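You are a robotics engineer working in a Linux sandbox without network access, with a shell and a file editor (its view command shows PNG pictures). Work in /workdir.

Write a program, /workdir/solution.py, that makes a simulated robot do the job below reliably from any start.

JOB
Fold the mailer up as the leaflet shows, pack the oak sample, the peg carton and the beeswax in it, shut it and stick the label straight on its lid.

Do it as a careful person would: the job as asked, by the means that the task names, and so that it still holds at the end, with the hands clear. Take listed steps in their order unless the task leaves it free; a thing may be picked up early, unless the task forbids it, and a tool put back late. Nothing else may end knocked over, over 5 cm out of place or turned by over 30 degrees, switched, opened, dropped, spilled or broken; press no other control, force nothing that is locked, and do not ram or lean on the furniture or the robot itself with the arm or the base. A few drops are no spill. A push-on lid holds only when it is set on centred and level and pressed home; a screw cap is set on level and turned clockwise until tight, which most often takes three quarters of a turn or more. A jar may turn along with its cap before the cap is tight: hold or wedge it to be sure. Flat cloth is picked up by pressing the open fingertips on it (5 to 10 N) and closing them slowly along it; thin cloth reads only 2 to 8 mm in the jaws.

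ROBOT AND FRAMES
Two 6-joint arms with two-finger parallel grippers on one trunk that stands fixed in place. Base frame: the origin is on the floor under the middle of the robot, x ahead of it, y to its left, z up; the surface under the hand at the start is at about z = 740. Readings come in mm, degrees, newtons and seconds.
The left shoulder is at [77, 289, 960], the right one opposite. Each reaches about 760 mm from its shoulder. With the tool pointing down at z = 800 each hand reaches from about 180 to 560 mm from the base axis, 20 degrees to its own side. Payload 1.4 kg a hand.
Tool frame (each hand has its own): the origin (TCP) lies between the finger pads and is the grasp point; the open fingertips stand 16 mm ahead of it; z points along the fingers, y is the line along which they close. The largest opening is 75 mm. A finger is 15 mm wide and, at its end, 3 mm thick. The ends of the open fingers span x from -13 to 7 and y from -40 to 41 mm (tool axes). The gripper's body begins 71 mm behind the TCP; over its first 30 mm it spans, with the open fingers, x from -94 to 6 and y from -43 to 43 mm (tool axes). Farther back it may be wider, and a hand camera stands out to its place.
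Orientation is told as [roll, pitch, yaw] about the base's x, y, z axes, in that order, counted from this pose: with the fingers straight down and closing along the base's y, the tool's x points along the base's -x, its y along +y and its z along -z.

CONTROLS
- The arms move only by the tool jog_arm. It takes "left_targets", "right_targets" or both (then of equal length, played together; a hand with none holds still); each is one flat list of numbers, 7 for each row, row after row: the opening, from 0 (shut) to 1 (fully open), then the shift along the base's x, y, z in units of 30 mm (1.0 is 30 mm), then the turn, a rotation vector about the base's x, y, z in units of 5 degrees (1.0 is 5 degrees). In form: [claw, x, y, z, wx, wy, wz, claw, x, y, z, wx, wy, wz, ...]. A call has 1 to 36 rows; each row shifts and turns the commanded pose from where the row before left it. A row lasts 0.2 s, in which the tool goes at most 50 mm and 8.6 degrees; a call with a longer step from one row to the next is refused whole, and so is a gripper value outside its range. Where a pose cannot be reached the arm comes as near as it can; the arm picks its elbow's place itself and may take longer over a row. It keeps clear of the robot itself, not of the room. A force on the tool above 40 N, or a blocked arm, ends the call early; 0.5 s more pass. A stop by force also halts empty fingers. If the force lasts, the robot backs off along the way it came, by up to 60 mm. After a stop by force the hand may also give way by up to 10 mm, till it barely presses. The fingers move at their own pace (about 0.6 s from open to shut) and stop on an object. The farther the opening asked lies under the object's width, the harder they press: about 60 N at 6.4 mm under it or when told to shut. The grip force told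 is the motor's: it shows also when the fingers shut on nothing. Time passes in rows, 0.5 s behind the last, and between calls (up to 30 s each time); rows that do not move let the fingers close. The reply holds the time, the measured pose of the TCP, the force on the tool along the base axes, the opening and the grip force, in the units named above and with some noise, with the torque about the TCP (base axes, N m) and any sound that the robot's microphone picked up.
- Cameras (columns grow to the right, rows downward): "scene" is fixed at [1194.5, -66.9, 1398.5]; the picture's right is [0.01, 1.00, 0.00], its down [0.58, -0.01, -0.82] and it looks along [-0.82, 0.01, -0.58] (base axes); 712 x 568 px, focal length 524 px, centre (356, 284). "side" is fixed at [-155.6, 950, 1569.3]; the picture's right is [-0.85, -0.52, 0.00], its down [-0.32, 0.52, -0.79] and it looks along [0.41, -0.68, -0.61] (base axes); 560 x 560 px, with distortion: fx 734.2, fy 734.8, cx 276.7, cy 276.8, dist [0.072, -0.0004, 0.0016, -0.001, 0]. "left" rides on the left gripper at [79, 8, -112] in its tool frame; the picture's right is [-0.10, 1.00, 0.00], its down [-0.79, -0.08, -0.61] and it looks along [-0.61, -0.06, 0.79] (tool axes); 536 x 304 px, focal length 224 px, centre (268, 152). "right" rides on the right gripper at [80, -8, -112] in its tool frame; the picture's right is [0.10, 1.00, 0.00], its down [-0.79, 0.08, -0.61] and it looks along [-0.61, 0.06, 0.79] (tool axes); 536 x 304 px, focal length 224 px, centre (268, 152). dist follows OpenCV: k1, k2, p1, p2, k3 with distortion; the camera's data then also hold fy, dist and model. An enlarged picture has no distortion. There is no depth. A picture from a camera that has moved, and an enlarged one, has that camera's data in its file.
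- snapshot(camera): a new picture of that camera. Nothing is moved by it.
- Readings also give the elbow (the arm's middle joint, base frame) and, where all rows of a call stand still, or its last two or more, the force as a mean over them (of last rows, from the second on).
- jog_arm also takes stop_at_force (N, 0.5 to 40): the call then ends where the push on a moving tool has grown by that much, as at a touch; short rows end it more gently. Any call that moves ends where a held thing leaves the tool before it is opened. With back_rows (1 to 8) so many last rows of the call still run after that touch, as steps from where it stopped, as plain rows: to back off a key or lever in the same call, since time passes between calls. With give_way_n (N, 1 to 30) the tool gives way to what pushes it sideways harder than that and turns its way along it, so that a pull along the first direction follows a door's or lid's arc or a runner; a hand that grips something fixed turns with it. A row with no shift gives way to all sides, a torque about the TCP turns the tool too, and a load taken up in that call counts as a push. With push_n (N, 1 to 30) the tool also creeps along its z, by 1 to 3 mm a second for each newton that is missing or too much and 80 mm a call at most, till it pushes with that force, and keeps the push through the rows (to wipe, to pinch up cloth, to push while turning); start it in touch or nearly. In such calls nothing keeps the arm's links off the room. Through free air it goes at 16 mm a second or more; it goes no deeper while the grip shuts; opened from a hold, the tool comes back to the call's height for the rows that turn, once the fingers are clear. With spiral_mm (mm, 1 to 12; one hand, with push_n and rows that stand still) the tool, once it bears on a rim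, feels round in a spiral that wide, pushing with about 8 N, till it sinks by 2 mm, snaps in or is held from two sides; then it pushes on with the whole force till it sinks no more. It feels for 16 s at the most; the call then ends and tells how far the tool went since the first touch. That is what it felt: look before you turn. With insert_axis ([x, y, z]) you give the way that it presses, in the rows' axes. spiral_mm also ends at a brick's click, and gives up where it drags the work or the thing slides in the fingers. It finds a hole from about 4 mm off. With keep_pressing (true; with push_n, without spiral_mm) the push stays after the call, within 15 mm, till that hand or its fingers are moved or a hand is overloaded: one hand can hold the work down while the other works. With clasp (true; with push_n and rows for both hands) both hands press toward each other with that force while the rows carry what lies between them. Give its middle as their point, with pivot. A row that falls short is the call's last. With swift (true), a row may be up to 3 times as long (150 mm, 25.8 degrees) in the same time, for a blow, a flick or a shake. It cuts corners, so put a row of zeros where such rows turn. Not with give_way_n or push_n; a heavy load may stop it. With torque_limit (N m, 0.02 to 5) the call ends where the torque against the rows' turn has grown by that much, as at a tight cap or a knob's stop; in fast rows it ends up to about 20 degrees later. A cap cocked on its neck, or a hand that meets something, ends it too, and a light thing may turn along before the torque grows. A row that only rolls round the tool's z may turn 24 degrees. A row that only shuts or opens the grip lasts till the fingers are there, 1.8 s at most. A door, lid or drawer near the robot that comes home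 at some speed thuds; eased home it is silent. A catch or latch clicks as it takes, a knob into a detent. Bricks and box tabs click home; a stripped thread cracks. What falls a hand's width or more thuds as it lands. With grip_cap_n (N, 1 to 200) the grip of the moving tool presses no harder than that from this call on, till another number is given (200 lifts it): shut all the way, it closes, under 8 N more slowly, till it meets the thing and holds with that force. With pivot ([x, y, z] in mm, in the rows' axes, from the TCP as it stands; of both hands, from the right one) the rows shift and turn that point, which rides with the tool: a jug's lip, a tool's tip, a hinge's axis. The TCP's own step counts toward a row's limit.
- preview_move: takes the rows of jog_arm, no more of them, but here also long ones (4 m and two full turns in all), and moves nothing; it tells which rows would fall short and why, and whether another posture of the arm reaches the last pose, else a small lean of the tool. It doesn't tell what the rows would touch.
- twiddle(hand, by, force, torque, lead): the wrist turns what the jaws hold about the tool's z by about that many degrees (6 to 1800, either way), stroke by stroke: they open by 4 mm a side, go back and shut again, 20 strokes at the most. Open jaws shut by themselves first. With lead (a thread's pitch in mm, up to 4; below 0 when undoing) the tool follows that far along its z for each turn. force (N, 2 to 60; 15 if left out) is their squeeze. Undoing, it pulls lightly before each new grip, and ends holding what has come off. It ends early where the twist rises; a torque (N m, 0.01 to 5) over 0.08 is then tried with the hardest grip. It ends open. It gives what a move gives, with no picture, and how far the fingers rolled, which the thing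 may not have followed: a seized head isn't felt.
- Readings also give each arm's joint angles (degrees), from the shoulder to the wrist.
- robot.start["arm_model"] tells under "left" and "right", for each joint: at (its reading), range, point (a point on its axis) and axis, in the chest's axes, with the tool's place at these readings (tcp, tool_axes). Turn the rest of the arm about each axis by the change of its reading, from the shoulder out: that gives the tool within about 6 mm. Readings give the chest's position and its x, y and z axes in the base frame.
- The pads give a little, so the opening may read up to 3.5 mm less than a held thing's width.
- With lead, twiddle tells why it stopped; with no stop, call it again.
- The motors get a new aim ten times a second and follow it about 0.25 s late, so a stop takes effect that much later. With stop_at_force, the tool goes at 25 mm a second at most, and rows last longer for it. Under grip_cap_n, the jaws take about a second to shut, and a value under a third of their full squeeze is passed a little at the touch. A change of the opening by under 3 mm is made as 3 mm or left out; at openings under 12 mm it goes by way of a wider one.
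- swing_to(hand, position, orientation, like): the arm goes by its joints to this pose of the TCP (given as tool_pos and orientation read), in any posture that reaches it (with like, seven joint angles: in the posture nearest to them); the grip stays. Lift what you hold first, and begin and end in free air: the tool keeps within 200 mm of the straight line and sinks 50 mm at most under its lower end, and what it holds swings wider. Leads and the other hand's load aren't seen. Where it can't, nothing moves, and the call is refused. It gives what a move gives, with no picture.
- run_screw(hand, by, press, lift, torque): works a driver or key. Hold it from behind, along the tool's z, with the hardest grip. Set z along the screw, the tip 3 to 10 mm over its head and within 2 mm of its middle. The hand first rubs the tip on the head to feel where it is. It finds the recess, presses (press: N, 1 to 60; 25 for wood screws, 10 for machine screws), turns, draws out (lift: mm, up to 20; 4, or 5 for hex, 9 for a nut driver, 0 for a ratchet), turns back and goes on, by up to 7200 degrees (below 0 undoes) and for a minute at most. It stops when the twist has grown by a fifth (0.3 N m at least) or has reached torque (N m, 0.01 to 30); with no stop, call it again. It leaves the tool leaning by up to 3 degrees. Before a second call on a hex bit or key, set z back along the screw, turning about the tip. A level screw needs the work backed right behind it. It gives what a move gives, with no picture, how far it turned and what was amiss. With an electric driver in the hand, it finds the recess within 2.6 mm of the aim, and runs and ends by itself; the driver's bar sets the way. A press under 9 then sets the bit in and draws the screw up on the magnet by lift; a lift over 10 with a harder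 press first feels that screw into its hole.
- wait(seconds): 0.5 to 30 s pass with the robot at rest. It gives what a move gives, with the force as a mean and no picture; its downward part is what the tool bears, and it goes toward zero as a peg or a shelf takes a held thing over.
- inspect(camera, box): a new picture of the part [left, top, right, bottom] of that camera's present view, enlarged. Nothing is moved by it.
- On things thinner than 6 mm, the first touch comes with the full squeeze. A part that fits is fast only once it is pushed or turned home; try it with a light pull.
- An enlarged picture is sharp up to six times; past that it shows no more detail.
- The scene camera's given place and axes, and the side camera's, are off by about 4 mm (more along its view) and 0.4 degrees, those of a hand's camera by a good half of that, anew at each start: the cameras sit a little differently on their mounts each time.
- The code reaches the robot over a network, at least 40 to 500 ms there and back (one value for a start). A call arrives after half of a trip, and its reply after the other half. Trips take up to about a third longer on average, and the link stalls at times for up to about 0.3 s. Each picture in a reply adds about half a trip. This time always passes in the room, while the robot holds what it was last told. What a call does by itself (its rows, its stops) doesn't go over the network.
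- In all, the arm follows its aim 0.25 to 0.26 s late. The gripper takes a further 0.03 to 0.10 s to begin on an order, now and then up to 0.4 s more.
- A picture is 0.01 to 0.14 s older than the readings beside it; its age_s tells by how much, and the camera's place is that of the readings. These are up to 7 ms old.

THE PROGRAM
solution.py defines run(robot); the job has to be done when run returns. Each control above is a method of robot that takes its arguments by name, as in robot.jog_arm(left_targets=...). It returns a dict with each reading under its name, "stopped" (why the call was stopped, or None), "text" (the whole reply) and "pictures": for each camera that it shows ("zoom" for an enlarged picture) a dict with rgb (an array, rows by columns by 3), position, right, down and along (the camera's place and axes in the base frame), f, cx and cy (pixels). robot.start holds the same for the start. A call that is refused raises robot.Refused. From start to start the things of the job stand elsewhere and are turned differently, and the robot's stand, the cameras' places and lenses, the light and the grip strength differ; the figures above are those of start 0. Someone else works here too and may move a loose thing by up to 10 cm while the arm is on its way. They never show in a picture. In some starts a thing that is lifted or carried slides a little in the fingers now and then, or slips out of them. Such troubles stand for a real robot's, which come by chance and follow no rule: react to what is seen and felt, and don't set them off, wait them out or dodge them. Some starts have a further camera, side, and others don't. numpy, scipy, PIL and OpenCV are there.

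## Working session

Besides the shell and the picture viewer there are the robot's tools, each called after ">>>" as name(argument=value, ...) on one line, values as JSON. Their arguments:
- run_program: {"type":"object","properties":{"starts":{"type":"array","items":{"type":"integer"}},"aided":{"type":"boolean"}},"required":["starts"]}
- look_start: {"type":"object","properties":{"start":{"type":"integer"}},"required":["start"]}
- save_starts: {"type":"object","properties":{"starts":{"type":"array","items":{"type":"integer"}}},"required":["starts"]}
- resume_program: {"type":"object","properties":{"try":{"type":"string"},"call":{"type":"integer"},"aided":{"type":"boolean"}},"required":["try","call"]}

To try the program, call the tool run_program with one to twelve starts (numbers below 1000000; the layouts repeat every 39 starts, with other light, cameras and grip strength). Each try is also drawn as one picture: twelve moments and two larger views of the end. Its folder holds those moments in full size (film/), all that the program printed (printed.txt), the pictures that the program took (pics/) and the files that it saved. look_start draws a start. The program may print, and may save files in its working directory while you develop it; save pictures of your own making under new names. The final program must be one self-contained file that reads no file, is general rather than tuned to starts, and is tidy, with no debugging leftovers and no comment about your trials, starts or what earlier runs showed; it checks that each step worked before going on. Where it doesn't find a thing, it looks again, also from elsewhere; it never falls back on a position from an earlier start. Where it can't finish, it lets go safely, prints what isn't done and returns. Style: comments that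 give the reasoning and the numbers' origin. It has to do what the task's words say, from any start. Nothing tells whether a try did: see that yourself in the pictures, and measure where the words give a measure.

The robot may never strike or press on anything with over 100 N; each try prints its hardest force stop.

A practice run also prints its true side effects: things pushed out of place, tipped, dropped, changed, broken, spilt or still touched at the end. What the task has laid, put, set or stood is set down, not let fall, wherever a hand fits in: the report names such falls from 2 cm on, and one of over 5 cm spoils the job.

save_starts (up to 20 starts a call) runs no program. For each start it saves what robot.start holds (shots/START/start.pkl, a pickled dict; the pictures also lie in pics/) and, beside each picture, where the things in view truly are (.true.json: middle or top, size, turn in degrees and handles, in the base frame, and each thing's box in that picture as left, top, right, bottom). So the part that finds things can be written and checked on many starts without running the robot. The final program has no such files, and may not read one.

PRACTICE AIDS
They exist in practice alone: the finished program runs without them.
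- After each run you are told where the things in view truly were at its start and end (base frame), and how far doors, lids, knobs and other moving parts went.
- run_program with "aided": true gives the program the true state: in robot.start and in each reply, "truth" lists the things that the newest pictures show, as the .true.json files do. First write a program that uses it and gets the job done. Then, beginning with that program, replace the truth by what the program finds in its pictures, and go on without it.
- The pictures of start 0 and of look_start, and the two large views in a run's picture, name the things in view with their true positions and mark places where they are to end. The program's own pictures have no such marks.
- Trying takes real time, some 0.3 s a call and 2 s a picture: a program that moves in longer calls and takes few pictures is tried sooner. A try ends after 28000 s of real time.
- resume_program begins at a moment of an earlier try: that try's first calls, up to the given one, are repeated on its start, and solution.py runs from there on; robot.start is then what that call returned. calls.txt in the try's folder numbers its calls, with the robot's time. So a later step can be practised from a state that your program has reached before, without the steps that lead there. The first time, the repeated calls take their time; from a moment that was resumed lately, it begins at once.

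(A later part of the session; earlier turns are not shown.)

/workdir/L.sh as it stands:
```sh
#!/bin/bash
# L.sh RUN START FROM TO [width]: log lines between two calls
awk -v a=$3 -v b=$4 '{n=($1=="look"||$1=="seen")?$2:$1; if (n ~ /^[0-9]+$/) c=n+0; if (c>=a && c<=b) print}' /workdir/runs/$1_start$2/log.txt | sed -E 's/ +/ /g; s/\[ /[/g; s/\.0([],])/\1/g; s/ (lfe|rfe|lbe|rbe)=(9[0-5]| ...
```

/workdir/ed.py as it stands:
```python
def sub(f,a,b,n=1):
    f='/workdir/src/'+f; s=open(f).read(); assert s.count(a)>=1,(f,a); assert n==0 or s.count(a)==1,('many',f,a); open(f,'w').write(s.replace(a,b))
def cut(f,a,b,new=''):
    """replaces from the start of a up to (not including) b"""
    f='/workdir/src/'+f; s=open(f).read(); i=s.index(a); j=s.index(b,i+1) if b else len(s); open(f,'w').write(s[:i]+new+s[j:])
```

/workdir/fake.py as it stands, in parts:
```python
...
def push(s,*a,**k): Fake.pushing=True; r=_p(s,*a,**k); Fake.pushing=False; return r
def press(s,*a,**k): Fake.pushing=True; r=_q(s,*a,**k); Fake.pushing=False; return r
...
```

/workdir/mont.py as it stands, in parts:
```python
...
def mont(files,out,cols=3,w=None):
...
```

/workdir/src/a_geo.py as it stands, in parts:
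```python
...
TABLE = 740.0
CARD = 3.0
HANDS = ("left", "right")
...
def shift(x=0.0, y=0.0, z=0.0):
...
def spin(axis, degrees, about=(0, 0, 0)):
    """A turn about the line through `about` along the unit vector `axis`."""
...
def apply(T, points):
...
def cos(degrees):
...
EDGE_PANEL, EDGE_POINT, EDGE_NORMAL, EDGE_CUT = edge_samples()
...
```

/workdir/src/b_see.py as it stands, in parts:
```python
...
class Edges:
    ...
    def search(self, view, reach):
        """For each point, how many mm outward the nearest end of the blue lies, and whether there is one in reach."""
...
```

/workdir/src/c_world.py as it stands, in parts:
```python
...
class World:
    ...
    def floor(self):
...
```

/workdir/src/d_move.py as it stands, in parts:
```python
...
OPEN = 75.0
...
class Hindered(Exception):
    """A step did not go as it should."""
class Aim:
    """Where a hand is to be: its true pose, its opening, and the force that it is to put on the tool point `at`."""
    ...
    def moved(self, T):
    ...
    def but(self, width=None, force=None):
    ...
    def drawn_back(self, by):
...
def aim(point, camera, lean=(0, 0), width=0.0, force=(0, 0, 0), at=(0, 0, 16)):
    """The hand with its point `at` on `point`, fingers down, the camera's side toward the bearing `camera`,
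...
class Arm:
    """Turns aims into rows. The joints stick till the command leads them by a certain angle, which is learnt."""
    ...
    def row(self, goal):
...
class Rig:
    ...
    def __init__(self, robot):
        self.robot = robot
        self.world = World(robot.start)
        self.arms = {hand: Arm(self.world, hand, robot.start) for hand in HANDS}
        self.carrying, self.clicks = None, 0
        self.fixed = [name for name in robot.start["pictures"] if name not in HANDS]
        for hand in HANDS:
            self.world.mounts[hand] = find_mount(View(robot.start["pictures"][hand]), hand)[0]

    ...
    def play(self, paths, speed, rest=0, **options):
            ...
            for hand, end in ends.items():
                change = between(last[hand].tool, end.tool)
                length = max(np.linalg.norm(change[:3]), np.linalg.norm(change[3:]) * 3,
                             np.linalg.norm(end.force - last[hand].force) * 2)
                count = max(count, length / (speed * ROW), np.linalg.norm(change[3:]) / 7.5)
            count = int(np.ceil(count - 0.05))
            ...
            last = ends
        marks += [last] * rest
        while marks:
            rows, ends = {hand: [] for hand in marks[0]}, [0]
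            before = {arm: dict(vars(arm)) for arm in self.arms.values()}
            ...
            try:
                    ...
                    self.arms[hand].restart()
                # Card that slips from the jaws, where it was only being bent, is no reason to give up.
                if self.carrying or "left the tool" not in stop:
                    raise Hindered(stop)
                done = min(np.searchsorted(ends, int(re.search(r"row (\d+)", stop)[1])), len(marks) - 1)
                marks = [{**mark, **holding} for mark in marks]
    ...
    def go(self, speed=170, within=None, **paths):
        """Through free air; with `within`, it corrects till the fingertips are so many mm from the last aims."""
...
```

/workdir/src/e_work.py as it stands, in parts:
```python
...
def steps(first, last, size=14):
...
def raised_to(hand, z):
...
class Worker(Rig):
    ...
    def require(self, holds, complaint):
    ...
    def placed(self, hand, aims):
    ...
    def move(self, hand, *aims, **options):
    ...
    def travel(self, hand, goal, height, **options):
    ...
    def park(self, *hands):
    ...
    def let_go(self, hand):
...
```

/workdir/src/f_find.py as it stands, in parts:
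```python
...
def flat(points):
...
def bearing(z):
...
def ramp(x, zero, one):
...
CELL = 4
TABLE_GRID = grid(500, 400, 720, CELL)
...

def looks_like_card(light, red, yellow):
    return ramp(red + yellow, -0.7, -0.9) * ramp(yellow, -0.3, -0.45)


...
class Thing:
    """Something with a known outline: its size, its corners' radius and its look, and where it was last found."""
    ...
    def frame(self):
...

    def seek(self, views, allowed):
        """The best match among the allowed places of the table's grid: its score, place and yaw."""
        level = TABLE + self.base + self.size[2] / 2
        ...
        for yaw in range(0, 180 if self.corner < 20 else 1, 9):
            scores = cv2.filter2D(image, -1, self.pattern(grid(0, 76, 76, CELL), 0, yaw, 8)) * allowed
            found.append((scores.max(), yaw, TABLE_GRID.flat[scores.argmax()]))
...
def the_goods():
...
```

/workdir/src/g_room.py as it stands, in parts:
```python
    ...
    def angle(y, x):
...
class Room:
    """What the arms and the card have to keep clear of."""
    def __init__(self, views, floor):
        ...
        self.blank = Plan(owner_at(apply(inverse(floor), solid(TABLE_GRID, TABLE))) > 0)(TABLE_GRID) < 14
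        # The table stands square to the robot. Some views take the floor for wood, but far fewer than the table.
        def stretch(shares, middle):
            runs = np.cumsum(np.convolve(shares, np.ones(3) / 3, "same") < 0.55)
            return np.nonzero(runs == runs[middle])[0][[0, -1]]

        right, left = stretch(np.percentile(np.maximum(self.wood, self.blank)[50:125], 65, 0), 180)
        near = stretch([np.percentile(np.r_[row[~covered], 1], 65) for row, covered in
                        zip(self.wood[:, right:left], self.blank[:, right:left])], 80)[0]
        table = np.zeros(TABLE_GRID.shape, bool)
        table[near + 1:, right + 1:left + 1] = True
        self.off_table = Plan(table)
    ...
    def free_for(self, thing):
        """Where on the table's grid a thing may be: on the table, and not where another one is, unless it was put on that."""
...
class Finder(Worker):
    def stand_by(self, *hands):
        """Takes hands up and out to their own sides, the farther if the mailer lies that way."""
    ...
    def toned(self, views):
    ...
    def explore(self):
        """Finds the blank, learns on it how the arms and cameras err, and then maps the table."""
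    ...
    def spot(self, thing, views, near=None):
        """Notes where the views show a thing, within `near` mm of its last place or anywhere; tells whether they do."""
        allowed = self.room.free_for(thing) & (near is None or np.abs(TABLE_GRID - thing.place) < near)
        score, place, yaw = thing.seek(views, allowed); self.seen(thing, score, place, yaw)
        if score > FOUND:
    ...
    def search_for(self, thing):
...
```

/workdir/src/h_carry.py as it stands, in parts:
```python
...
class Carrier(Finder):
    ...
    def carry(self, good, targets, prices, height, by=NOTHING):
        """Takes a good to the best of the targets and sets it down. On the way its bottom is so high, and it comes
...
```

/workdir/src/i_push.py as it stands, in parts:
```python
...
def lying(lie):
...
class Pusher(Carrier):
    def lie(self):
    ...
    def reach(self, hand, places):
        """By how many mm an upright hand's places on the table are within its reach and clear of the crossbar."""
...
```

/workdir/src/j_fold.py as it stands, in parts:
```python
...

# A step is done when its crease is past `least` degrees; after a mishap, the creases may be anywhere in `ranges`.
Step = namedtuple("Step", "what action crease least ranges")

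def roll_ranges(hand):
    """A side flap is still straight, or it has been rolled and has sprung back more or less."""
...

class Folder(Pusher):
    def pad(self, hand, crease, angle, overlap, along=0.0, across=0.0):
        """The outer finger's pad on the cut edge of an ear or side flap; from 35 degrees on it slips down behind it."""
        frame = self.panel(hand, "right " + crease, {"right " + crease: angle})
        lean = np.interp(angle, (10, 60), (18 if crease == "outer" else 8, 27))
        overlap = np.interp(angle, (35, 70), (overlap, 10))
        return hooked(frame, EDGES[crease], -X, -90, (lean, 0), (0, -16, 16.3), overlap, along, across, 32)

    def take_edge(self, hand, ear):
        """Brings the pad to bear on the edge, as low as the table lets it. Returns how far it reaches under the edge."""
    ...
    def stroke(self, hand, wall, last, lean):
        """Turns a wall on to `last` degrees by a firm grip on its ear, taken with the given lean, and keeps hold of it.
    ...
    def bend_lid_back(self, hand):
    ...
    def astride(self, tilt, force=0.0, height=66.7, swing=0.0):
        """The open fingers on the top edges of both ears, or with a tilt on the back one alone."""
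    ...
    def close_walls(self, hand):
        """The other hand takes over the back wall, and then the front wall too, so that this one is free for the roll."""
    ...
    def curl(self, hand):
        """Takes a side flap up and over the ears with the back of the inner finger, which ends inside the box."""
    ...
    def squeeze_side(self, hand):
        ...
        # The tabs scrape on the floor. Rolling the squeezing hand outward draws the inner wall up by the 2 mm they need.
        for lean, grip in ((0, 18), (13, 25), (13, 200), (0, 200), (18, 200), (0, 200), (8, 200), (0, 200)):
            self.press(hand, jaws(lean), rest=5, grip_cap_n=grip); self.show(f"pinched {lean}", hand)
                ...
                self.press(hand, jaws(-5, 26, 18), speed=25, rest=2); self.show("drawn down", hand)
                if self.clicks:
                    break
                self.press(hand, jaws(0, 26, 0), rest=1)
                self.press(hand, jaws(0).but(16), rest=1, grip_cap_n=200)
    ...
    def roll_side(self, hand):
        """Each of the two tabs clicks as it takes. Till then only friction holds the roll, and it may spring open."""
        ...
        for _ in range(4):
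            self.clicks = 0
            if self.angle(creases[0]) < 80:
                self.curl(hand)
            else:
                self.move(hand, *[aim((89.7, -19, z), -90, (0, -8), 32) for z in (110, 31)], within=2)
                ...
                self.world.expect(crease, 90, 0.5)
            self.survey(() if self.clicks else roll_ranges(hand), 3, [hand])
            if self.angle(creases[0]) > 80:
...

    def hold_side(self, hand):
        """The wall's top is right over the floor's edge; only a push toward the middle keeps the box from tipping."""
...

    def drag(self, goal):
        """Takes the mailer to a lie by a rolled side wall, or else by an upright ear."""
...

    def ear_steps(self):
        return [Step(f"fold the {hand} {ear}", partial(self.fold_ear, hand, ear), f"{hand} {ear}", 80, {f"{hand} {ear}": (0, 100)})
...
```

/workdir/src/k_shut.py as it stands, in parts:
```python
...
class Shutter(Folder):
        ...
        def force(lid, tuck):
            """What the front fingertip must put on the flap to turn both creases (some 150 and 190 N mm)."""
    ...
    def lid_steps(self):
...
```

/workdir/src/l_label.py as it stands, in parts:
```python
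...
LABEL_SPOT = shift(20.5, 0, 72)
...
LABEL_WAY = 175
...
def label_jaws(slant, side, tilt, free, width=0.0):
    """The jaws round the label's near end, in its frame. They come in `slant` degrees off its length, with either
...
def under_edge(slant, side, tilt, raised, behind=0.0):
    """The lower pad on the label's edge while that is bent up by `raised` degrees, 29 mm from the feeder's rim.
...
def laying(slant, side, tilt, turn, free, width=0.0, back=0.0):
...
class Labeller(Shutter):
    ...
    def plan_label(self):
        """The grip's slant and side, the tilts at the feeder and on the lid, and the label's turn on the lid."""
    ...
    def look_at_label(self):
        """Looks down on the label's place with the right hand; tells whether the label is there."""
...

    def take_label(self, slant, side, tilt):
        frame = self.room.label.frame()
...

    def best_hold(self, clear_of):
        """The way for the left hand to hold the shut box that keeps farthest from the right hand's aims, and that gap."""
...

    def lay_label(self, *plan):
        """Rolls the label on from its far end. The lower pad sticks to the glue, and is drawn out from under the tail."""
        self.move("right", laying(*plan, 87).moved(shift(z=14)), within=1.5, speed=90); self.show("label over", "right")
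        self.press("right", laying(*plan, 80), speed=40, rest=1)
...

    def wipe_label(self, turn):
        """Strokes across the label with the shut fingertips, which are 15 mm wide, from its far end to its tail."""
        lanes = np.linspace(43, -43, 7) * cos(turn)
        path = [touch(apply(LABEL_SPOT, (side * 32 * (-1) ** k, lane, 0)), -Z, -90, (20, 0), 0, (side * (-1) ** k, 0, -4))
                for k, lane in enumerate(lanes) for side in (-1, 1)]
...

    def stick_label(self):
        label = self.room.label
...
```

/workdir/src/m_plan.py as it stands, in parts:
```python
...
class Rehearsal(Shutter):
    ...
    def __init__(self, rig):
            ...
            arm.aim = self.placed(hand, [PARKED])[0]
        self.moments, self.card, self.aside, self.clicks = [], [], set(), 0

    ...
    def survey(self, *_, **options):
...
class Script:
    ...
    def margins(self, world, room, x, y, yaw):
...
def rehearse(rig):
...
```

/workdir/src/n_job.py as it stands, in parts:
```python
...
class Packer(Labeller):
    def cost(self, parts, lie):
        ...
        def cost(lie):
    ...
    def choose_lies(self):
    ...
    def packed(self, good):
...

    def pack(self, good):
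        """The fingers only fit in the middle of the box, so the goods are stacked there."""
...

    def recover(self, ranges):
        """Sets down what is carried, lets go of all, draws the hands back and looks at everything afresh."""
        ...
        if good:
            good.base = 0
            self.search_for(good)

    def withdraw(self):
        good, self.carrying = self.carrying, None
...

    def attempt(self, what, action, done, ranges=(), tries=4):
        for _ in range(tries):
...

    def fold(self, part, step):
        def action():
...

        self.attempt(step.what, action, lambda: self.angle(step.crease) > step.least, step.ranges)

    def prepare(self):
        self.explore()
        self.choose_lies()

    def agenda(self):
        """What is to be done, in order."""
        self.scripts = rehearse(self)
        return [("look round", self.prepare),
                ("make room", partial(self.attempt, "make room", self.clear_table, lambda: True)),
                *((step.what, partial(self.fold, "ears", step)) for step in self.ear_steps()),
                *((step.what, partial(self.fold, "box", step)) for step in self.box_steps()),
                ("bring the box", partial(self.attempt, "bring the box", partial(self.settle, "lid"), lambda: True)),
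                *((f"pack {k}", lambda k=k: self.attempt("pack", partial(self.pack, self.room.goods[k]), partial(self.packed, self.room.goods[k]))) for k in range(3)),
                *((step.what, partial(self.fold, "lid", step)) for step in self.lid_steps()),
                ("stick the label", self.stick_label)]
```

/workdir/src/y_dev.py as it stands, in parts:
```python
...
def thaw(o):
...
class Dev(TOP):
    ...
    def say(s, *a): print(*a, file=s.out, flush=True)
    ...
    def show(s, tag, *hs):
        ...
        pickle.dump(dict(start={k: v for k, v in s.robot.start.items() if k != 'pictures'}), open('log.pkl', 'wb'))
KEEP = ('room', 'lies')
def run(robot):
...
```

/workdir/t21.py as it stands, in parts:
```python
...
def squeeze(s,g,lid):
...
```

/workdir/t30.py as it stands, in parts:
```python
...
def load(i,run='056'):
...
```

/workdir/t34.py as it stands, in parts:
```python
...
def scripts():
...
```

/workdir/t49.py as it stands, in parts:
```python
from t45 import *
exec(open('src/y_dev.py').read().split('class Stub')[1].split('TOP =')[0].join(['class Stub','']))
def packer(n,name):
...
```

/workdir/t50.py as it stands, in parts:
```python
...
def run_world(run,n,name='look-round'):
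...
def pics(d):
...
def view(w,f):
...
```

```bash
cd /workdir && cat > t51.py <<'F'
from t50 import *
from mont import mont
cases=[(0,444,465,488),(1,502,557,580),(2,469,492,513),(4,434,456,479),(5,485),(6,451,473,524),(8,430,454,474),(10,469,489,512),(11,465,491,515),(12,513,535,554)]
fs=[]
for n,*calls in cases:
    w,d,c=run_world('061',n,'bring-the-box'); P=dict(pics(d)[4:] if 0 else [p for p in pics(d) if p[0]])
    v=view(w,P[calls[0]]); fs.append(P[calls[0]])
    g=the_goods()[0]; g.base=3; fl=w.floor(); al=np.abs(TABLE_GRID-flat(fl[:3,3]))<60
    out=[]
    for lk in (looks_like_oak, lambda *t:1-looks_like_card(*t), lambda l,r,y:ramp(r+y,-0.7,-0.4)):
        g.looks=lk; s,p,yw=g.seek([v],al); out.append('%.2f %3.0f %4.0f'%(s,abs(p-flat(fl[:3,3])),(yw-w.x[2]+90)%180-90))
    print(n,' | '.join(out))
mont([fs[i] for i in (0,4,5,8)],'tmp/m.png',2,536)
F
export OMP_NUM_THREADS=1; python3 t51.py
```

```text
0 0.69   9    1 | 0.92   7    0 | 0.93   7    0
1 0.69   5    1 | 0.95   4   -0 | 0.96   4   -0
2 0.62  10   -3 | 0.97   9   -0 | 0.97   9   -0
4 0.59   5    1 | 0.92   6    1 | 0.95   6    1
5 0.20   7   -5 | 0.88   5    1 | 0.87   3    0
6 0.47   8    1 | 0.94   4   -0 | 0.95   4    0
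8 0.67   4    3 | 0.93   3    0 | 0.94   2    0
10 0.49   3    0 | 0.95   1   -0 | 0.96   1   -0
11 0.42   1   -0 | 0.96   3   -0 | 0.97   4   -0
12 0.66   4    1 | 0.90   2    0 | 0.93   2   -0
```

View /workdir/tmp/m.png

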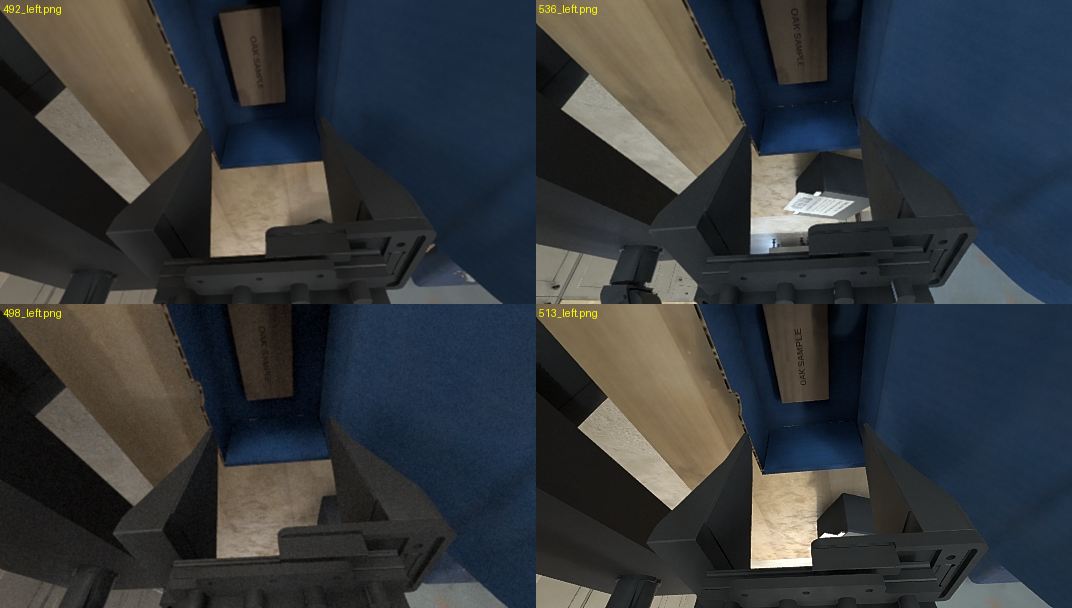

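```bash
cd /workdir && cat > e62.py <<'F'
from ed import *
# 1. jolts
sub('d_move.py','''        marks += [last] * rest
        while marks:''','''        marks += [last] * rest
        jolts = int(speed <= 70)
        while marks:''')
sub('d_move.py','''                # Card that slips from the jaws, where it was only being bent, is no reason to give up.
                if self.carrying or "left the tool" not in stop:
                    raise Hindered(stop)
''','''                # Card that slips from the jaws where it was only being bent is no reason to give up; nor is, in a slow
                # move, the one jolt of card that snaps through.
                jolts -= "force on the tool" in stop
                if self.carrying or jolts < 0 or not re.search("left the tool|force on the tool", stop):
                    raise Hindered(stop)
''')
# 2. roll
sub('j_fold.py','''# A step is done when its crease is past `least` degrees; after a mishap, the creases may be anywhere in `ranges`.
Step = namedtuple("Step", "what action crease least ranges")''','''# `done` tells whether a step has worked; after a mishap, the creases may be anywhere in `ranges`.
Step = namedtuple("Step", "what action done ranges")''')
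sub('j_fold.py','''class Folder(Pusher):
''','''class Folder(Pusher):
    def past(self, crease, least):
        return self.angle(crease) > least

    def locked(self, hand):
        """Whether tabs have clicked since this side was curled."""
        return self.clicks > self.curled.get(hand, np.inf)

''')
sub('j_fold.py','''        for lean, grip in ((0, 18), (13, 25), (13, 200), (0, 200), (18, 200), (0, 200), (8, 200), (0, 200)):''',
'''        for lean, grip in ((0, 18), (13, 25), (13, 200), (0, 200), (13, 200), (0, 200)):''')
sub('j_fold.py','''                if self.clicks:
                    break
''','''                if self.locked(hand):
                    break
''')
sub('j_fold.py','''            self.clicks = 0
            if self.angle(creases[0]) < 80:
                self.curl(hand)''','''            if self.angle(creases[0]) < 80:
                self.curled[hand] = self.clicks
                self.curl(hand)''')
sub('j_fold.py','self.survey(() if self.clicks else roll_ranges(hand), 3, [hand])','self.survey(() if self.locked(hand) else roll_ranges(hand), 3, [hand])')
sub('j_fold.py','''                if self.clicks:
                    for crease''','''                if self.locked(hand):
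                    for crease''')
cut('j_fold.py','    def hold_side(self, hand):','    def drag(self, goal):','''    def hold_side(self, hand, height, inward):
        on = self.astride(0, 0, height)
        self.move(hand, on.moved(shift(z=35)), on.moved(shift(z=9)), within=2)
        self.press(hand, on, on.but(force=(-inward, 0, -22)), speed=60); self.show("holds", hand)

    def raise_walls(self):
        """Raises the back and front walls, and locks them with the right side's roll."""
        if self.past("back", 75) and self.past("front", 75):
            # An unlocked roll keeps them nearly upright by its friction.
            self.hold_side("left", 66.7, 0)
        else:
            if self.angle("back") < 20:
                self.stroke("right", "back", 32, -6)
            self.stroke("left", "back", 63, -6)
            if self.angle("lid") > -22:
                self.bend_lid_back("right")
            self.stroke("right", "back", 94, -6)
            self.close_walls("right")
        self.roll_side("right")
        self.let_go("left")
        self.survey()

    def roll_left(self):
        # The wall's top is right over the floor's edge; only a push toward the middle keeps the box from tipping.
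        self.hold_side("right", 73, 6)
        self.roll_side("left")
        self.let_go("right")
        self.survey()

''')
cut('j_fold.py','    def ear_steps(self):',None,'''    def bend(self, what, action, crease, least, ranges):
        """A step that is done when a crease rests past `least` degrees."""
        return Step(what, action, partial(self.past, crease, least), ranges)

    def ear_steps(self):
        return [self.bend(f"fold the {hand} {ear}", partial(self.fold_ear, hand, ear), f"{hand} {ear}", 80, {f"{hand} {ear}": (0, 100)})
                for hand in ("right", "left") for ear in ("back ear", "front ear")]

    def box_steps(self):
        return [*(self.bend(f"crease the {hand} flap", partial(self.crease_flap, hand), f"{hand} outer", 14, {f"{hand} outer": (0, 40)})
                  for hand in ("right", "left")),
                self.bend("crease the front wall", self.crease_front, "front", 38, {"front": (0, 70)}),
                Step("raise the walls and roll the right side", self.raise_walls, partial(self.locked, "right"),
                     {"back": (0, 95), "front": (20, 95), "lid": (-50, 5), **roll_ranges("right")}),
                Step("roll the left side", self.roll_left, partial(self.locked, "left"), roll_ranges("left"))]
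''')
sub('k_shut.py','Step(','self.bend(',0)
sub('d_move.py','self.carrying, self.clicks = None, 0','self.carrying, self.clicks, self.curled = None, 0, {}')
sub('m_plan.py','self.moments, self.card, self.aside, self.clicks = [], [], set(), 0','self.moments, self.card, self.aside, self.clicks, self.curled = [], [], set(), 0, {}')
sub('n_job.py','self.attempt(step.what, action, lambda: self.angle(step.crease) > step.least, step.ranges)','self.attempt(step.what, action, step.done, step.ranges)')
sub('y_dev.py',"KEEP = ('room', 'lies')","KEEP = ('room', 'lies', 'clicks', 'curled')")
# 4. the check in the box
sub('f_find.py','''def looks_like_card(light, red, yellow):
    return ramp(red + yellow, -0.7, -0.9) * ramp(yellow, -0.3, -0.45)
''','''def looks_unlike_card(light, red, yellow):
    return ramp(red + yellow, -0.7, -0.4)
''')
cut('n_job.py','    def pack(self, good):','    def recover(self, ranges):','''    def pile(self, good):
        """How high the box's floor and the other goods in it reach."""
        return CARD + sum(other.size[2] for other in self.room.goods if other is not good and self.packed(other))

    def find_again(self, good):
        """Looks for a good that has left the jaws, first in the box if that stands. In the box's shade the oak's hue
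        is lost, but the first good is all that is not blue there."""
        if self.locked("left"):
            base = self.pile(good)
            inside = Thing(good.name, good.size, good.corner, good.looks if base > CARD else looks_unlike_card, base)
            inside.place = flat(self.lie())
            self.travel("left", self.placed("left", [aim((25, 0, 105 + base), 0, (14, 0), OPEN)])[0], 105)
            if self.spot(inside, self.toned([self.view("left")]), 50) and self.packed(inside):
                good.place, good.yaw, good.base = inside.place, inside.yaw, base
                return
        good.base = 0
        self.search_for(good)

    def pack(self, good):
        """The fingers only fit in the middle of the box, so the goods are stacked there."""
        if not self.packed(good):
            self.park(*HANDS)
            self.survey()
            floor = self.world.floor()
            self.carry(good, [floor @ shift(z=self.pile(good)) @ spin(Z, 180)], [0], 97, -210 * floor[:3, 0])
        self.find_again(good)

''')
sub('n_job.py','''            good.base = 0
            self.search_for(good)

    def withdraw''','''            self.find_again(good)

    def withdraw''')
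F
python3 e62.py && grep -n "looks_like_card" src/* ; cat > t52.py <<'F'
from t50 import *
def ext(sh): return np.argmax(np.cumsum(sh-0.55))
for a in sys.argv[1:]:
    run,n=a.split('/'); w,d,c=run_world(run,n); vs=[view(w,f) for k,f in pics(d) if k<=26]
    room=Room(vs,w.floor()); t=room.off_table.distance<0; G=TABLE_GRID[t]
    sh=np.percentile(np.maximum(room.wood, room.blank)[50:125], 65, 0)
    r,l=180-ext(sh[180::-1]),180+ext(sh[180:])
    print(a,'x',G.real.min(),'y',G.imag.min(),G.imag.max(),'| new',TABLE_GRID[0,r].imag,TABLE_GRID[0,l].imag,(l-r)*4)
F
./mk.sh; export OMP_NUM_THREADS=1; python3 t52.py $(ls -d runs/06[01]_* | sed 's/runs.//; s/_start/\//')
```

```text
060/0 x 168.0 y -520.0 452.0 | new -708.0 448.0 1156
060/1 x 260.0 y -564.0 600.0 | new -564.0 600.0 1164
060/10 x 256.0 y -708.0 448.0 | new -708.0 448.0 1156
060/12 x 120.0 y -448.0 496.0 | new -660.0 492.0 1152
060/2 x 260.0 y -628.0 504.0 | new -628.0 500.0 1128
060/20 x 208.0 y -608.0 548.0 | new -608.0 548.0 1156
060/36 x 164.0 y -560.0 600.0 | new -560.0 596.0 1156
060/4 x 212.0 y -652.0 504.0 | new -652.0 504.0 1156
060/6 x 164.0 y -656.0 496.0 | new -656.0 496.0 1152
060/71 x 204.0 y -556.0 624.0 | new -556.0 660.0 1216
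061/0 x 168.0 y -520.0 452.0 | new -708.0 448.0 1156
061/1 x 260.0 y -564.0 600.0 | new -564.0 600.0 1164
061/10 x 256.0 y -708.0 448.0 | new -708.0 448.0 1156
061/11 x 160.0 y -604.0 552.0 | new -608.0 548.0 1156
061/12 x 120.0 y -444.0 496.0 | new -660.0 492.0 1152
061/2 x 260.0 y -636.0 504.0 | new -632.0 504.0 1136
061/3 x 164.0 y -640.0 532.0 | new -644.0 536.0 1180
061/36 x 164.0 y -560.0 600.0 | new -560.0 600.0 1160
061/4 x 212.0 y -652.0 504.0 | new -652.0 504.0 1156
061/5 x 156.0 y -504.0 648.0 | new -504.0 648.0 1152
061/6 x 164.0 y -656.0 496.0 | new -656.0 496.0 1152
061/8 x 208.0 y -564.0 592.0 | new -564.0 592.0 1156
```

```bash
cd /workdir && grep -h "label pinched\|label peeled\|label over" runs/0[56]*/log.txt | grep -o " w[0-9.]* " | sort | uniq -c; grep -h "wiped\|home:" runs/06*/log.txt | grep -o " w[0-9.-]* " | sort | uniq -c; grep -h "seen.* label" runs/06*/log.txt | cut -c1-90 | awk '{print $2,$4,$8,$9,$10,$11}' | sort -n | tail -32 | column -c 200
```

```text
      9  w0.0 
     13  w0.2 
     14  w0.3 
      3  w0.4 
     34  w0.0 
      1  w22.4 
      1  w74.4 
      1  w74.6 
      1  w74.8 
      3  w74.9 
      2  w75.0 
      4  w75.1 
      1  w8.5 bash: column: command not found
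```

```bash
cd /workdir && grep "label pinched\|label peeled\|label over" runs/0[56]*/log.txt | grep " w0.0" | cut -c1-110; grep "seen.* label" runs/06*/log.txt | awk '{split($1,a,"/"); if ($3>100) printf "%s:%s %s (%s %s %s) | ", a[2],$3,$5,$9,$10,$11}' | sed 's/_start/\//g' | fold -w 220
```

```text
runs/059_start25/log.txt:629 t=1134 label pinched: r [ 362 -136   86] err[-2 -3  0] w0.0 g43 F[-1 -2  2] M=390
runs/059_start25/log.txt:630 t=1138 label peeled: r [ 314 -113  178] err[-10   2   3] w0.0 g43 F[ 1  1 -3] M=3
runs/059_start25/log.txt:642 t=1166 label pinched: r [ 301 -182   81] err[-1 -5 -5] w0.0 g41 F[-2 -3  2] M=390
runs/059_start25/log.txt:643 t=1170 label peeled: r [ 252 -173  174] err[-6  3 -1] w0.0 g40 F[ 1 -1 -2] M=390,
runs/059_start25/log.txt:652 t=1183 label over: r [ 30  -8 148] err[0 2 3] w0.0 g41 F[ 0  0 -4] M=390,-19,741,
runs/061_start2/log.txt:660 t=1003 label pinched: r [419  64  91] err[-1  3  3] w0.0 g60 F[-1  1  2] M=391,16,
runs/061_start2/log.txt:669 t=1018 label over: r [ 36  11 145] err[ 0  1 -1] w0.0 g60 F[ 0 -2  2] M=391,16,741
runs/061_start4/log.txt:596 t=1002 label pinched: r [ 439 -171   85] err[0 0 0] w0.0 g37 F[-3  0  2] M=393,6,7
runs/061_start4/log.txt:597 t=1005 label peeled: r [ 407 -171  177] err[0 0 2] w0.0 g38 F[ 0 -1 -2] M=393,6,74
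060/20:597 0.78 (-0.7 -0.5 0.2) | 060/20:637 0.62 (-2.2 -2.7 3.9) | 060/71:672 0.84 (-6.9 -2.1 -0.2) | 060/71:719 0.76 (-2.5 -3.0 2.0) | 061/0:595 0.83 (4.5 4.5 -0.4) | 061/0:638 0.84 (3.3 1.7 0.8) | 061/1:688 0.83 (3.2 
-6.3 -0.8) | 061/1:732 0.77 (5.5 -5.8 -0.2) | 061/10:617 0.80 (-2.4 0.8 0.1) | 061/10:660 0.77 (-1.1 2.2 2.0) | 061/11:624 0.85 (-3.1 1.5 0.2) | 061/11:663 0.81 (-1.7 6.0 -2.3) | 061/2:654 0.79 (3.0 -2.1 -0.5) | 061/2:69
5 0.80 (2.8 -3.6 3.0) | 061/4:588 0.58 (-101.9 77.5 73.6) | 061/4:599 0.72 (-1.4 4.4 -0.5) | 061/4:641 0.84 (-2.9 0.5 2.5) | 061/6:634 0.83 (-4.8 1.4 -0.7) | 061/6:675 0.65 (-4.8 1.1 1.9) | 061/8:583 0.84 (1.7 -3.3 -0.0)
 | 
```

```bash
cd /workdir && ./P.sh 061 4 588 599; grep "seen.* label" runs/061_start4/log.txt
```

```text
   seen 26 label 0.63 316-478j 105 err -1.7 3.4 -0.2 z=815 tilt=0
   seen 588 label 0.58 216-404j -1 err -101.9 77.5 73.6 z=815 tilt=0
   seen 599 label 0.72 317-477j 105 err -1.4 4.4 -0.5 z=815 tilt=0
   seen 641 label 0.84 398-21j 91 err -2.9 0.5 2.5 z=810 tilt=2
```

View /workdir/tmp/m.png

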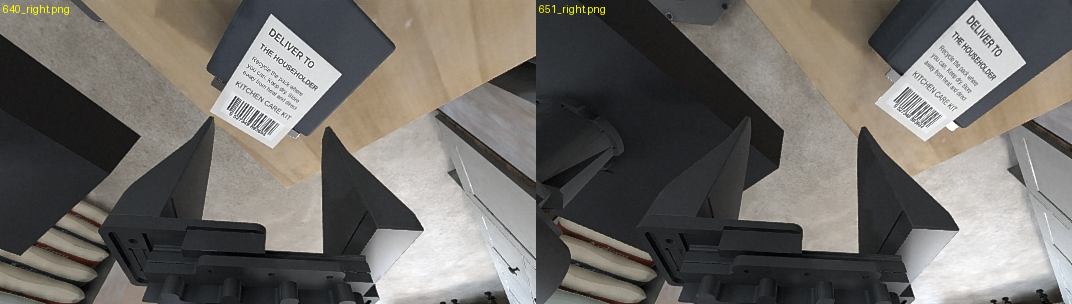

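```bash
cd /workdir && cat > e63.py <<'F'
from ed import *
cut('g_room.py','        # The table stands square to the robot.','        table = np.zeros(TABLE_GRID.shape, bool)','''
        # The table stands square to the robot. Some views take the floor for wood, but far fewer than the table.
        def extent(shares):
            return np.argmax(np.cumsum(np.array(shares) - 0.55))

        columns = np.percentile(np.maximum(self.wood, self.blank)[50:125], 65, 0)
        right, left = 180 - extent(columns[180::-1]), 180 + extent(columns[180:])
        near = 80 - extent([np.percentile(np.r_[row[~covered], 1], 65) for row, covered in
                            zip(self.wood[80::-1, right:left], self.blank[80::-1, right:left])])
''')
sub('g_room.py','''        allowed = self.room.free_for(thing) & (near is None or np.abs(TABLE_GRID - thing.place) < near)
        score, place, yaw = thing.seek(views, allowed)''','''        away = np.abs(TABLE_GRID - thing.place) / near if near else 0
        score, place, yaw = thing.seek(views, self.room.free_for(thing) * (away < 1) * (1 - 0.25 * away ** 2))''')
sub('f_find.py','''    def seek(self, views, allowed):
        """The best match among the allowed places of the table's grid: its score, place and yaw."""''','''    def seek(self, views, likely):
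        """The best match, with the places of the table's grid weighted by `likely`: its score, place and yaw."""''')
sub('f_find.py',', 0, yaw, 8)) * allowed',', 0, yaw, 8)) * likely')
cut('l_label.py','    def take_label(self, slant, side, tilt):','    def best_hold(self, clear_of):','''    def squeeze(self):
        """Shuts the right hand as hard as it can, and returns the motor's force."""
        return self.push(rest=5, grip_cap_n=200, right=[self.arms["right"].aim.but(0)])["right_grip_force"]

    def take_label(self):
        """Bends the label's free end up with the lower pad, pinches it and peels the label off."""
        self.park(*HANDS)
        self.survey()
        self.stand_by("left")
        empty = self.squeeze()
        if not self.look_at_label():
            self.search_for(self.room.label)
            self.require(self.look_at_label(), "the label does not show on the feeder")
        slant, side, tilt, *on_lid = self.plan_label()
        frame, self.label_plan = self.room.label.frame(), (slant, side, *on_lid)
        around = under_edge(slant, side, tilt, 0, 7).moved(frame)
        self.travel("right", around.drawn_back(35), 130, within=2)
        self.go(right=[around], within=1.5, speed=60)
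        self.push(30, 1, right=[under_edge(slant, side, tilt, raised).moved(frame) for raised in steps(0, tilt, 12)])
        self.push(40, 4, grip_cap_n=6, right=[label_jaws(slant, side, tilt, 16).moved(frame)])
        self.squeeze(); self.show("label pinched", "right")
        peeled = label_jaws(slant, side, tilt, 90).moved(frame)
        self.push(50, 1, right=[peeled, raised_to(peeled, TABLE + LABEL_WAY)]); self.show("label peeled", "right"); self.say('empty', empty)
        # The label reads only 0 to 0.4 mm, but the motor presses a third harder on it than on nothing.
        self.require(self.squeeze() > 1.18 * empty or self.arms["right"].width > 0.15, "the label is not in the jaws")

''')
sub('l_label.py','''    def lay_label(self, *plan):
        """Rolls the label on from its far end. The lower pad sticks to the glue, and is drawn out from under the tail."""
''','''    def lay_label(self):
        """Rolls the label on from its far end. The lower pad sticks to the glue, and is drawn out from under the tail."""
        plan = self.label_plan
        (over,) = self.placed("right", [laying(*plan, 87)])
        self.travel("right", raised_to(over, TABLE + LABEL_WAY), LABEL_WAY, speed=110)
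        self.park("left")
        with suppress(Hindered):
            self.survey((), 3, ("left", "scene"))
''')
sub('l_label.py','def wipe_label(self, turn):','def wipe_label(self):')
sub('l_label.py','* cos(turn)\n','* cos(self.label_plan[-1])\n')
cut('l_label.py','    def stick_label(self):',None,'''    def check_label(self):
        label = self.room.label
        self.survey()
        spot = self.world.floor() @ LABEL_SPOT
        label.place, label.yaw, label.base = flat(spot[:3, 3]), bearing(flat(spot[:3, 0])), 70
        self.require(self.spot(label, self.toned([self.view(hand) for hand in HANDS]), 50), "the label is not on the lid")
        self.require(abs(label.yaw - bearing(flat(spot[:3, 0]))) < 6, "the label is crooked")
''')
cut('n_job.py','    def attempt(self, what','    def fold(self, part, step):','''    def attempt(self, what, action, done=None, ranges=(), tries=4):
        """Tries a step till it has gone through and, where there is a test for that, is done."""
        for _ in range(tries):
            try:
                action()
                if done is None or done():
                    return
                self.say('NOT DONE', what)
            except (Hindered, self.robot.Refused) as trouble:
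                self.say('TROUBLE', what, trouble)
            self.recover(ranges)
            if done and done():
                return
        raise Hindered(f"could not {what}")

''')
cut('n_job.py','    def prepare(self):',None,'''    def prepare(self):
        self.explore()
        self.choose_lies()

    def stick_label(self):
        self.attempt("take the label", self.take_label)
        # Off the feeder the label has only one try; what of it has got on the lid is still pressed down.
        with suppress(Hindered):
            self.attempt("lay the label", self.lay_label, tries=1)
        self.attempt("press the label on", self.wipe_label)
        self.check_label()

    def agenda(self):
        """What is to be done, in order."""
        self.scripts = rehearse(self)
        return [("look round", self.prepare),
                ("make room", partial(self.attempt, "make room", self.clear_table)),
                *((step.what, partial(self.fold, "ears", step)) for step in self.ear_steps()),
                *((step.what, partial(self.fold, "box", step)) for step in self.box_steps()),
                ("bring the box", partial(self.attempt, "bring the box", partial(self.settle, "lid"))),
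                *((f"pack {k}", lambda k=k: self.attempt("pack", partial(self.pack, self.room.goods[k]), partial(self.packed, self.room.goods[k]))) for k in range(3)),
                *((step.what, partial(self.fold, "lid", step)) for step in self.lid_steps()),
                ("stick the label", self.stick_label)]
''')
sub('n_job.py','''        if not self.packed(good):
            self.park(*HANDS)
            self.survey()
            floor = self.world.floor()
            self.carry(good, [floor @ shift(z=self.pile(good)) @ spin(Z, 180)], [0], 97, -210 * floor[:3, 0])
        self.find_again(good)''','''        self.park(*HANDS)
        self.survey()
        floor = self.world.floor()
        self.carry(good, [floor @ shift(z=self.pile(good)) @ spin(Z, 180)], [0], 97, -210 * floor[:3, 0])
        self.find_again(good)''')
F
python3 e63.py && ./mk.sh; export OMP_NUM_THREADS=1; python3 t50.py 061/0 061/12 061/1 061/3 061/5 060/71 061/36; V=9 python3 fake.py 9 | cut -c1-200 | tail -8
```

```text
061/0 table x 172.0 y -704.0 448.0
061/12 table x 120.0 y -656.0 492.0
061/1 table x 268.0 y -560.0 600.0
061/3 table x 164.0 y -640.0 536.0
061/5 table x 160.0 y -500.0 648.0
060/71 table x 212.0 y -552.0 660.0
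061/36 table x 164.0 y -556.0 600.0
   330 ['l card -1 (-0.4) #0 finger[-14.   7.  -6.] left top'] < 330 t=548 dragged
   457 ['l card -1 (-0.5) #17 finger[-14.   7.  -6.] tuck'] < 458 t=780 lid 42
   463 ['l bar 13 (0.5) #7 w4'] < 464 t=790 folded
   464 ['l bar 13 (0.4) #0 w4'] < 464 t=790 folded
   465 ['l bar 13 (0.5) #0 w4'] < 465 t=794 opened
label plan (np.float64(0.008), np.float64(0.0), -1, np.int64(55), np.int64(45), 0) < 486 t=837 label pinched
   500 ['r bar 17 (0.6) #4 w4'] < 500 t=865 label left
END 516 900.5999999999995 cpu 28 wall 28 MB 333 < 
```

```bash
cd /workdir && grep -h "^lies" runs/061_start*/log.txt | sed 's/array//g' | cut -c1-150; cat t45.py | head -40; ls shots/3 shots/3/pics; ./L.sh 061 3 340 380 170 | head -20
```

```text
lies {'ears': ([ 357.5, -146.5,  -89.7]), 'box': ([ 345.2, -117.3,  -89.1]), 'lid': ([390.1,   4.9, -90.1])} 1.201578729961956
lies {'ears': ([396. ,  46.9, -97.2]), 'box': ([396. ,  46.9, -97.2]), 'lid': ([390.1,   4.9, -90.1])} 0.0029828811855367797
lies {'ears': ([372.1, -60.7, -87.4]), 'box': ([372.1, -60.7, -87.4]), 'lid': ([389.8,   5.2, -89.9])} 0.042875873184927735
lies {'ears': ([372.6,   4.5, -91.8]), 'box': ([ 361.8,   25. , -107.2]), 'lid': ([390. ,   4.7, -90.1])} 1.0787703668976916
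lies {'ears': ([ 359.5, -111.4,  -90. ]), 'box': ([ 359.5, -111.4,  -90. ]), 'lid': ([390. ,   4.7, -90.1])} 0.5095756788350502
lies {'ears': ([389.3,  -4.6, -86.1]), 'box': ([389.3,  -4.6, -86.1]), 'lid': ([390. ,   4.7, -90.1])} 0.0003372682137797577
lies {'ears': ([ 316.8,   30.8, -108.8]), 'box': ([364.8, -99.3, -80.5]), 'lid': ([390. ,   4.7, -90.1])} 8.794467750736827
lies {'ears': ([388.1,  -0.4, -84. ]), 'box': ([388.1,  -0.4, -84. ]), 'lid': ([390.1,   4.9, -90.1])} 0.0006363556243950153
lies {'ears': ([370.4, -69.5, -87.1]), 'box': ([370.4, -69.5, -87.1]), 'lid': ([390. ,   4.7, -90.1])} 0.11186567927266702
lies {'ears': ([389.5,  67.9, -94.8]), 'box': ([ 363.7,   99. , -104.2]), 'lid': ([389.5,   5.7, -90.1])} 0.8817641619934222
lies {'ears': ([367.8, -68. , -93.6]), 'box': ([367.8, -68. , -93.6]), 'lid': ([390. ,   4.7, -90.1])} 0.5147142741538414
lies {'ears': ([395.3,  54.6, -96. ]), 'box': ([395.3,  54.6, -96. ]), 'lid': ([390. ,   4.7, -90.1])} 0.0033571646502837875
from dv import *
import sys
def world_of(n,name):
    c=pickle.load(open(sorted(glob.glob(f'ckpt/{n}_{name}_*.pkl'))[-1],'rb')); st=pickle.load(open(f'ckpt/start{n}.pkl','rb'))
    w=World(st); w.__dict__.update(c['world']); return w,st,c
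if __name__=='__main__':
  class R: pass
  for n,name in ((0,'fold-the-left-back-ear'),(12,'fold-the-left-front-ear')):
    w,st,c=world_of(n,name); r=R(); r.robot=R(); r.robot.start=st
    reh=Rehearsal(r); 
    lie={0:(353.3,-144.7,-90),12:(341.6,-104.9,-93.4)}[n]; B=shift(*lie[:2])@spin(Z,lie[2])
    for step in reh.ear_steps()+reh.box_steps():
        reh.moments=[]; step.action(); out=[]
        for h in HANDS:
            best=(1e9,)
            for m in reh.moments:
                if h not in m: continue
                a=m[h].moved(B); tr=outside(hand_points(a.tool[None],OPEN)[0],*CROSSBAR).min()
                if tr>45: continue
                arm=Arm(w,h,st); q=postures(h,a.tool[None])[0][0]; arm.aim_q=q; arm.aim=a; arm.row(a); arm.row(a)
                P=hand_points(arm.command[None],OPEN)[0][0]; o=outside(P,*CROSSBAR)
                best=min(best,(round(o.min(),1),round(tr,1),a.width,tuple(apply(inverse(arm.command),P[o.argmin()]).round())))
            out.append((h,best))
        print(n,step.what,out)
shots/3:
pics
start.pkl

shots/3/pics:
000_left.json
000_left.png
000_left.true.json
000_right.json
000_right.png
000_right.true.json
000_scene.json
000_scene.png
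000_scene.true.json
000_side.json
000_side.png
000_side.true.json
 look 341 227/256 [315.3 31.9 -107.5] | M=326,28,741,-107,0
== fold the left front ear done at call 345 t=518
349 t=528 pinched: r [89 106 45] err[1 -1 1] w2.0 g55 F[2 0 1] M=327,29,741,-108,0
352 t=533 dragged: r [125 202 46] err[-26 -38 6] w8.8 g55 F[-3 -8 5] M=416,-16,774,-115,14 rlw=13 bw=-10 li=9 row=6 rwt=5 riw=4
 look 359 19/791 [388.1 -84.3 -89.9] | M=423,-17,742,-117,0 rbe=82
 look 359 24/749 [383.2 -86.9 -92. ] | M=423,-17,742,-117,0 rbe=82
 look 359 31/777 [400.8 -117.4 -82.1] | M=423,-17,742,-117,0 rbe=82
 look 359 503/713 [411.2 -13.1 -117. ] | M=423,-17,742,-117,0 rbe=82
TROUBLE crease the right flap the mailer has been moved
 look 365 633/801 [410.2 -14. -117. ] | M=423,-17,742,-117,0 rbe=82
368 t=561 pinched: r [88 108 46] err[0 2 1] w2.0 g55 F[-1 0 2] M=424,-16,742,-117,0
371 t=566 dragged: r [93 117 47] err[-18 -40 7] w8.5 g55 F[-5 -6 4] M=419,-16,772,-116,12 rlw=12 bw=-9 li=9 row=5 rwt=4 riw=3
 look 378 22/752 [380.5 -83.3 -90.3] | M=423,-16,742,-117,0 rbe=85
 look 378 22/749 [379.2 -79.1 -90.5] | M=423,-16,742,-117,0 rbe=85
 look 378 36/779 [403. -112.1 -79.5] | M=423,-16,742,-117,0 rbe=85
 look 378 511/718 [411.8 -12.3 -117.3] | M=423,-16,742,-117,0 rbe=85
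TROUBLE crease the right flap the mailer has been moved
```

```bash
cd /workdir && python3 mont.py tmp/m.png 2 620 shots/3/pics/000_scene.png shots/27/pics/000_scene.png; ls ckpt | grep "look-round" | sed 's/_.*//' | sort -n | uniq | tr '\n' ' '
```

```text
0 1 2 3 4 5 6 7 8 9 10 11 12 14 20 23 25 32 36 71 
```

View /workdir/tmp/m.png

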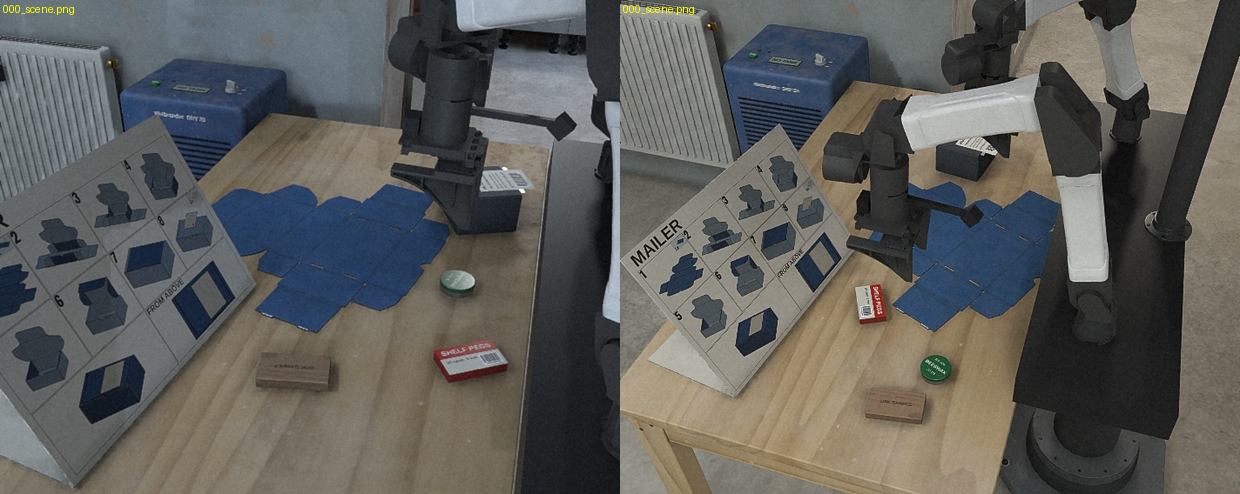

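```bash
cd /workdir && cat > t53.py <<'F'
from t49 import *
from t50 import run_world
def packer_of(run,n,name='look-round'):
    w,d,c=run_world(run,n,name); st=pickle.load(open(f'ckpt/start{n}.pkl','rb')); p=object.__new__(Packer); p.world=w; p.__dict__.update(thaw(c['dev']))
    p.arms={h:Arm(w,h,st) for h in HANDS}
    for h,a in p.arms.items(): a.__dict__.update(c[h]); a.aim=Aim(**c[h+'aim'])
    class R: pass
    p.robot=R(); p.robot.start=st; p.say=print; p.carrying=None; p.scripts=rehearse(p); return p
def draw(p,lies,S=3):
    r=p.room; pl=r.plan(0,0).distance
    im=np.uint8(np.dstack([r.wood*120+60]*3)); im[pl<0]=(0,0,200); im[r.off_table.distance>0]//=3
    im=cv2.resize(im,None,fx=S,fy=S,interpolation=0)
    for lie,col in zip(lies,[(255,255,255),(0,255,0),(255,200,0),(0,255,255),(255,0,255)]*9):
        for q in flat(apply(lying(lie),EDGE_POINT[EDGE_CUT])):
            c=(q-TABLE_GRID[0,0])/CELL*S; cv2.circle(im,(int(c.imag),int(c.real)),1,col,-1)
    return im[::-1,::-1]
if __name__=='__main__':
    p=packer_of(sys.argv[1],int(sys.argv[2])); np.set_printoptions(precision=1,suppress=True,linewidth=200)
    print('hand card bar table apart | L range, room, bar | R ...')
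    for part,lie in p.lies.items():
        for q in ('ears','box','lid'): print(part,lie,q,p.scripts[q].margins(p.world,p.room,*lie), round(p.cost([q],lie),2))
    print(p.tr['leaflet'] if 'leaflet' in p.tr else list(p.tr))
    cv2.imwrite('tmp/m.png',draw(p,[p.lie(),p.lies['ears'],p.lies['box']]))
F
export OMP_NUM_THREADS=1; python3 t53.py 061 3
```

```text
hand card bar table apart | L range, room, bar | R ...
ears [ 316.8   30.8 -108.8] ears [ 1.5  0.7 -0.5  1.7  1.9  2.2  4.7  3.3  2.9  5.2  1.1] 2.33
ears [ 316.8   30.8 -108.8] box [-0.5  0.7 -1.4  8.2  0.7  2.2  8.4  2.9  1.7  4.4  2.2] 7.92
ears [ 316.8   30.8 -108.8] lid [ 2.5  9.2  0.1  8.2  0.9 -1.7 11.4  0.8  1.4  6.8  2.3] 8.04
box [364.8 -99.3 -80.5] ears [-1.8 -2.3 -0.3  7.3  1.9  3.   6.1  3.3  2.1  3.3  4.2] 20.35
box [364.8 -99.3 -80.5] box [-0.2  0.3  0.7  8.2  1.1  1.6  5.8  4.3  2.1  3.9  3.8] 1.99
box [364.8 -99.3 -80.5] lid [ 1.7  2.6  2.3  8.2  0.9  2.7 10.3  1.3 -1.8  6.2  4.6] 8.03
lid [390.    4.7 -90.1] ears [ 1.9 -4.8  2.7  8.2  1.9  2.1  2.9  4.5  2.2  4.7  4.5] 34.03
lid [390.    4.7 -90.1] box [ 2.5 -4.8  2.1  8.2  0.9  1.4  6.4  4.9  1.6  6.1  4.5] 34.04
lid [390.    4.7 -90.1] lid [ 3.5  9.6  4.4  8.2  0.9  2.7 12.9  1.1  3.5  5.6  4.9] 0.01
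['mailer', 'oak sample', 'mailer inside', 'peg carton', 'beeswax', 'label', 'mailer left front ear', 'label feeder', 'mailer front wall', 'mailer right front ear', 'mailer left outer wall', 'mailer left wall top', 'mailer left inner wall', 'mailer right outer wall', 'mailer right wall top', 'mailer right inner wall', 'mailer right back ear', 'mailer right lid wing', 'mailer back wall', 'mailer leaflet', 'mailer lid']
```

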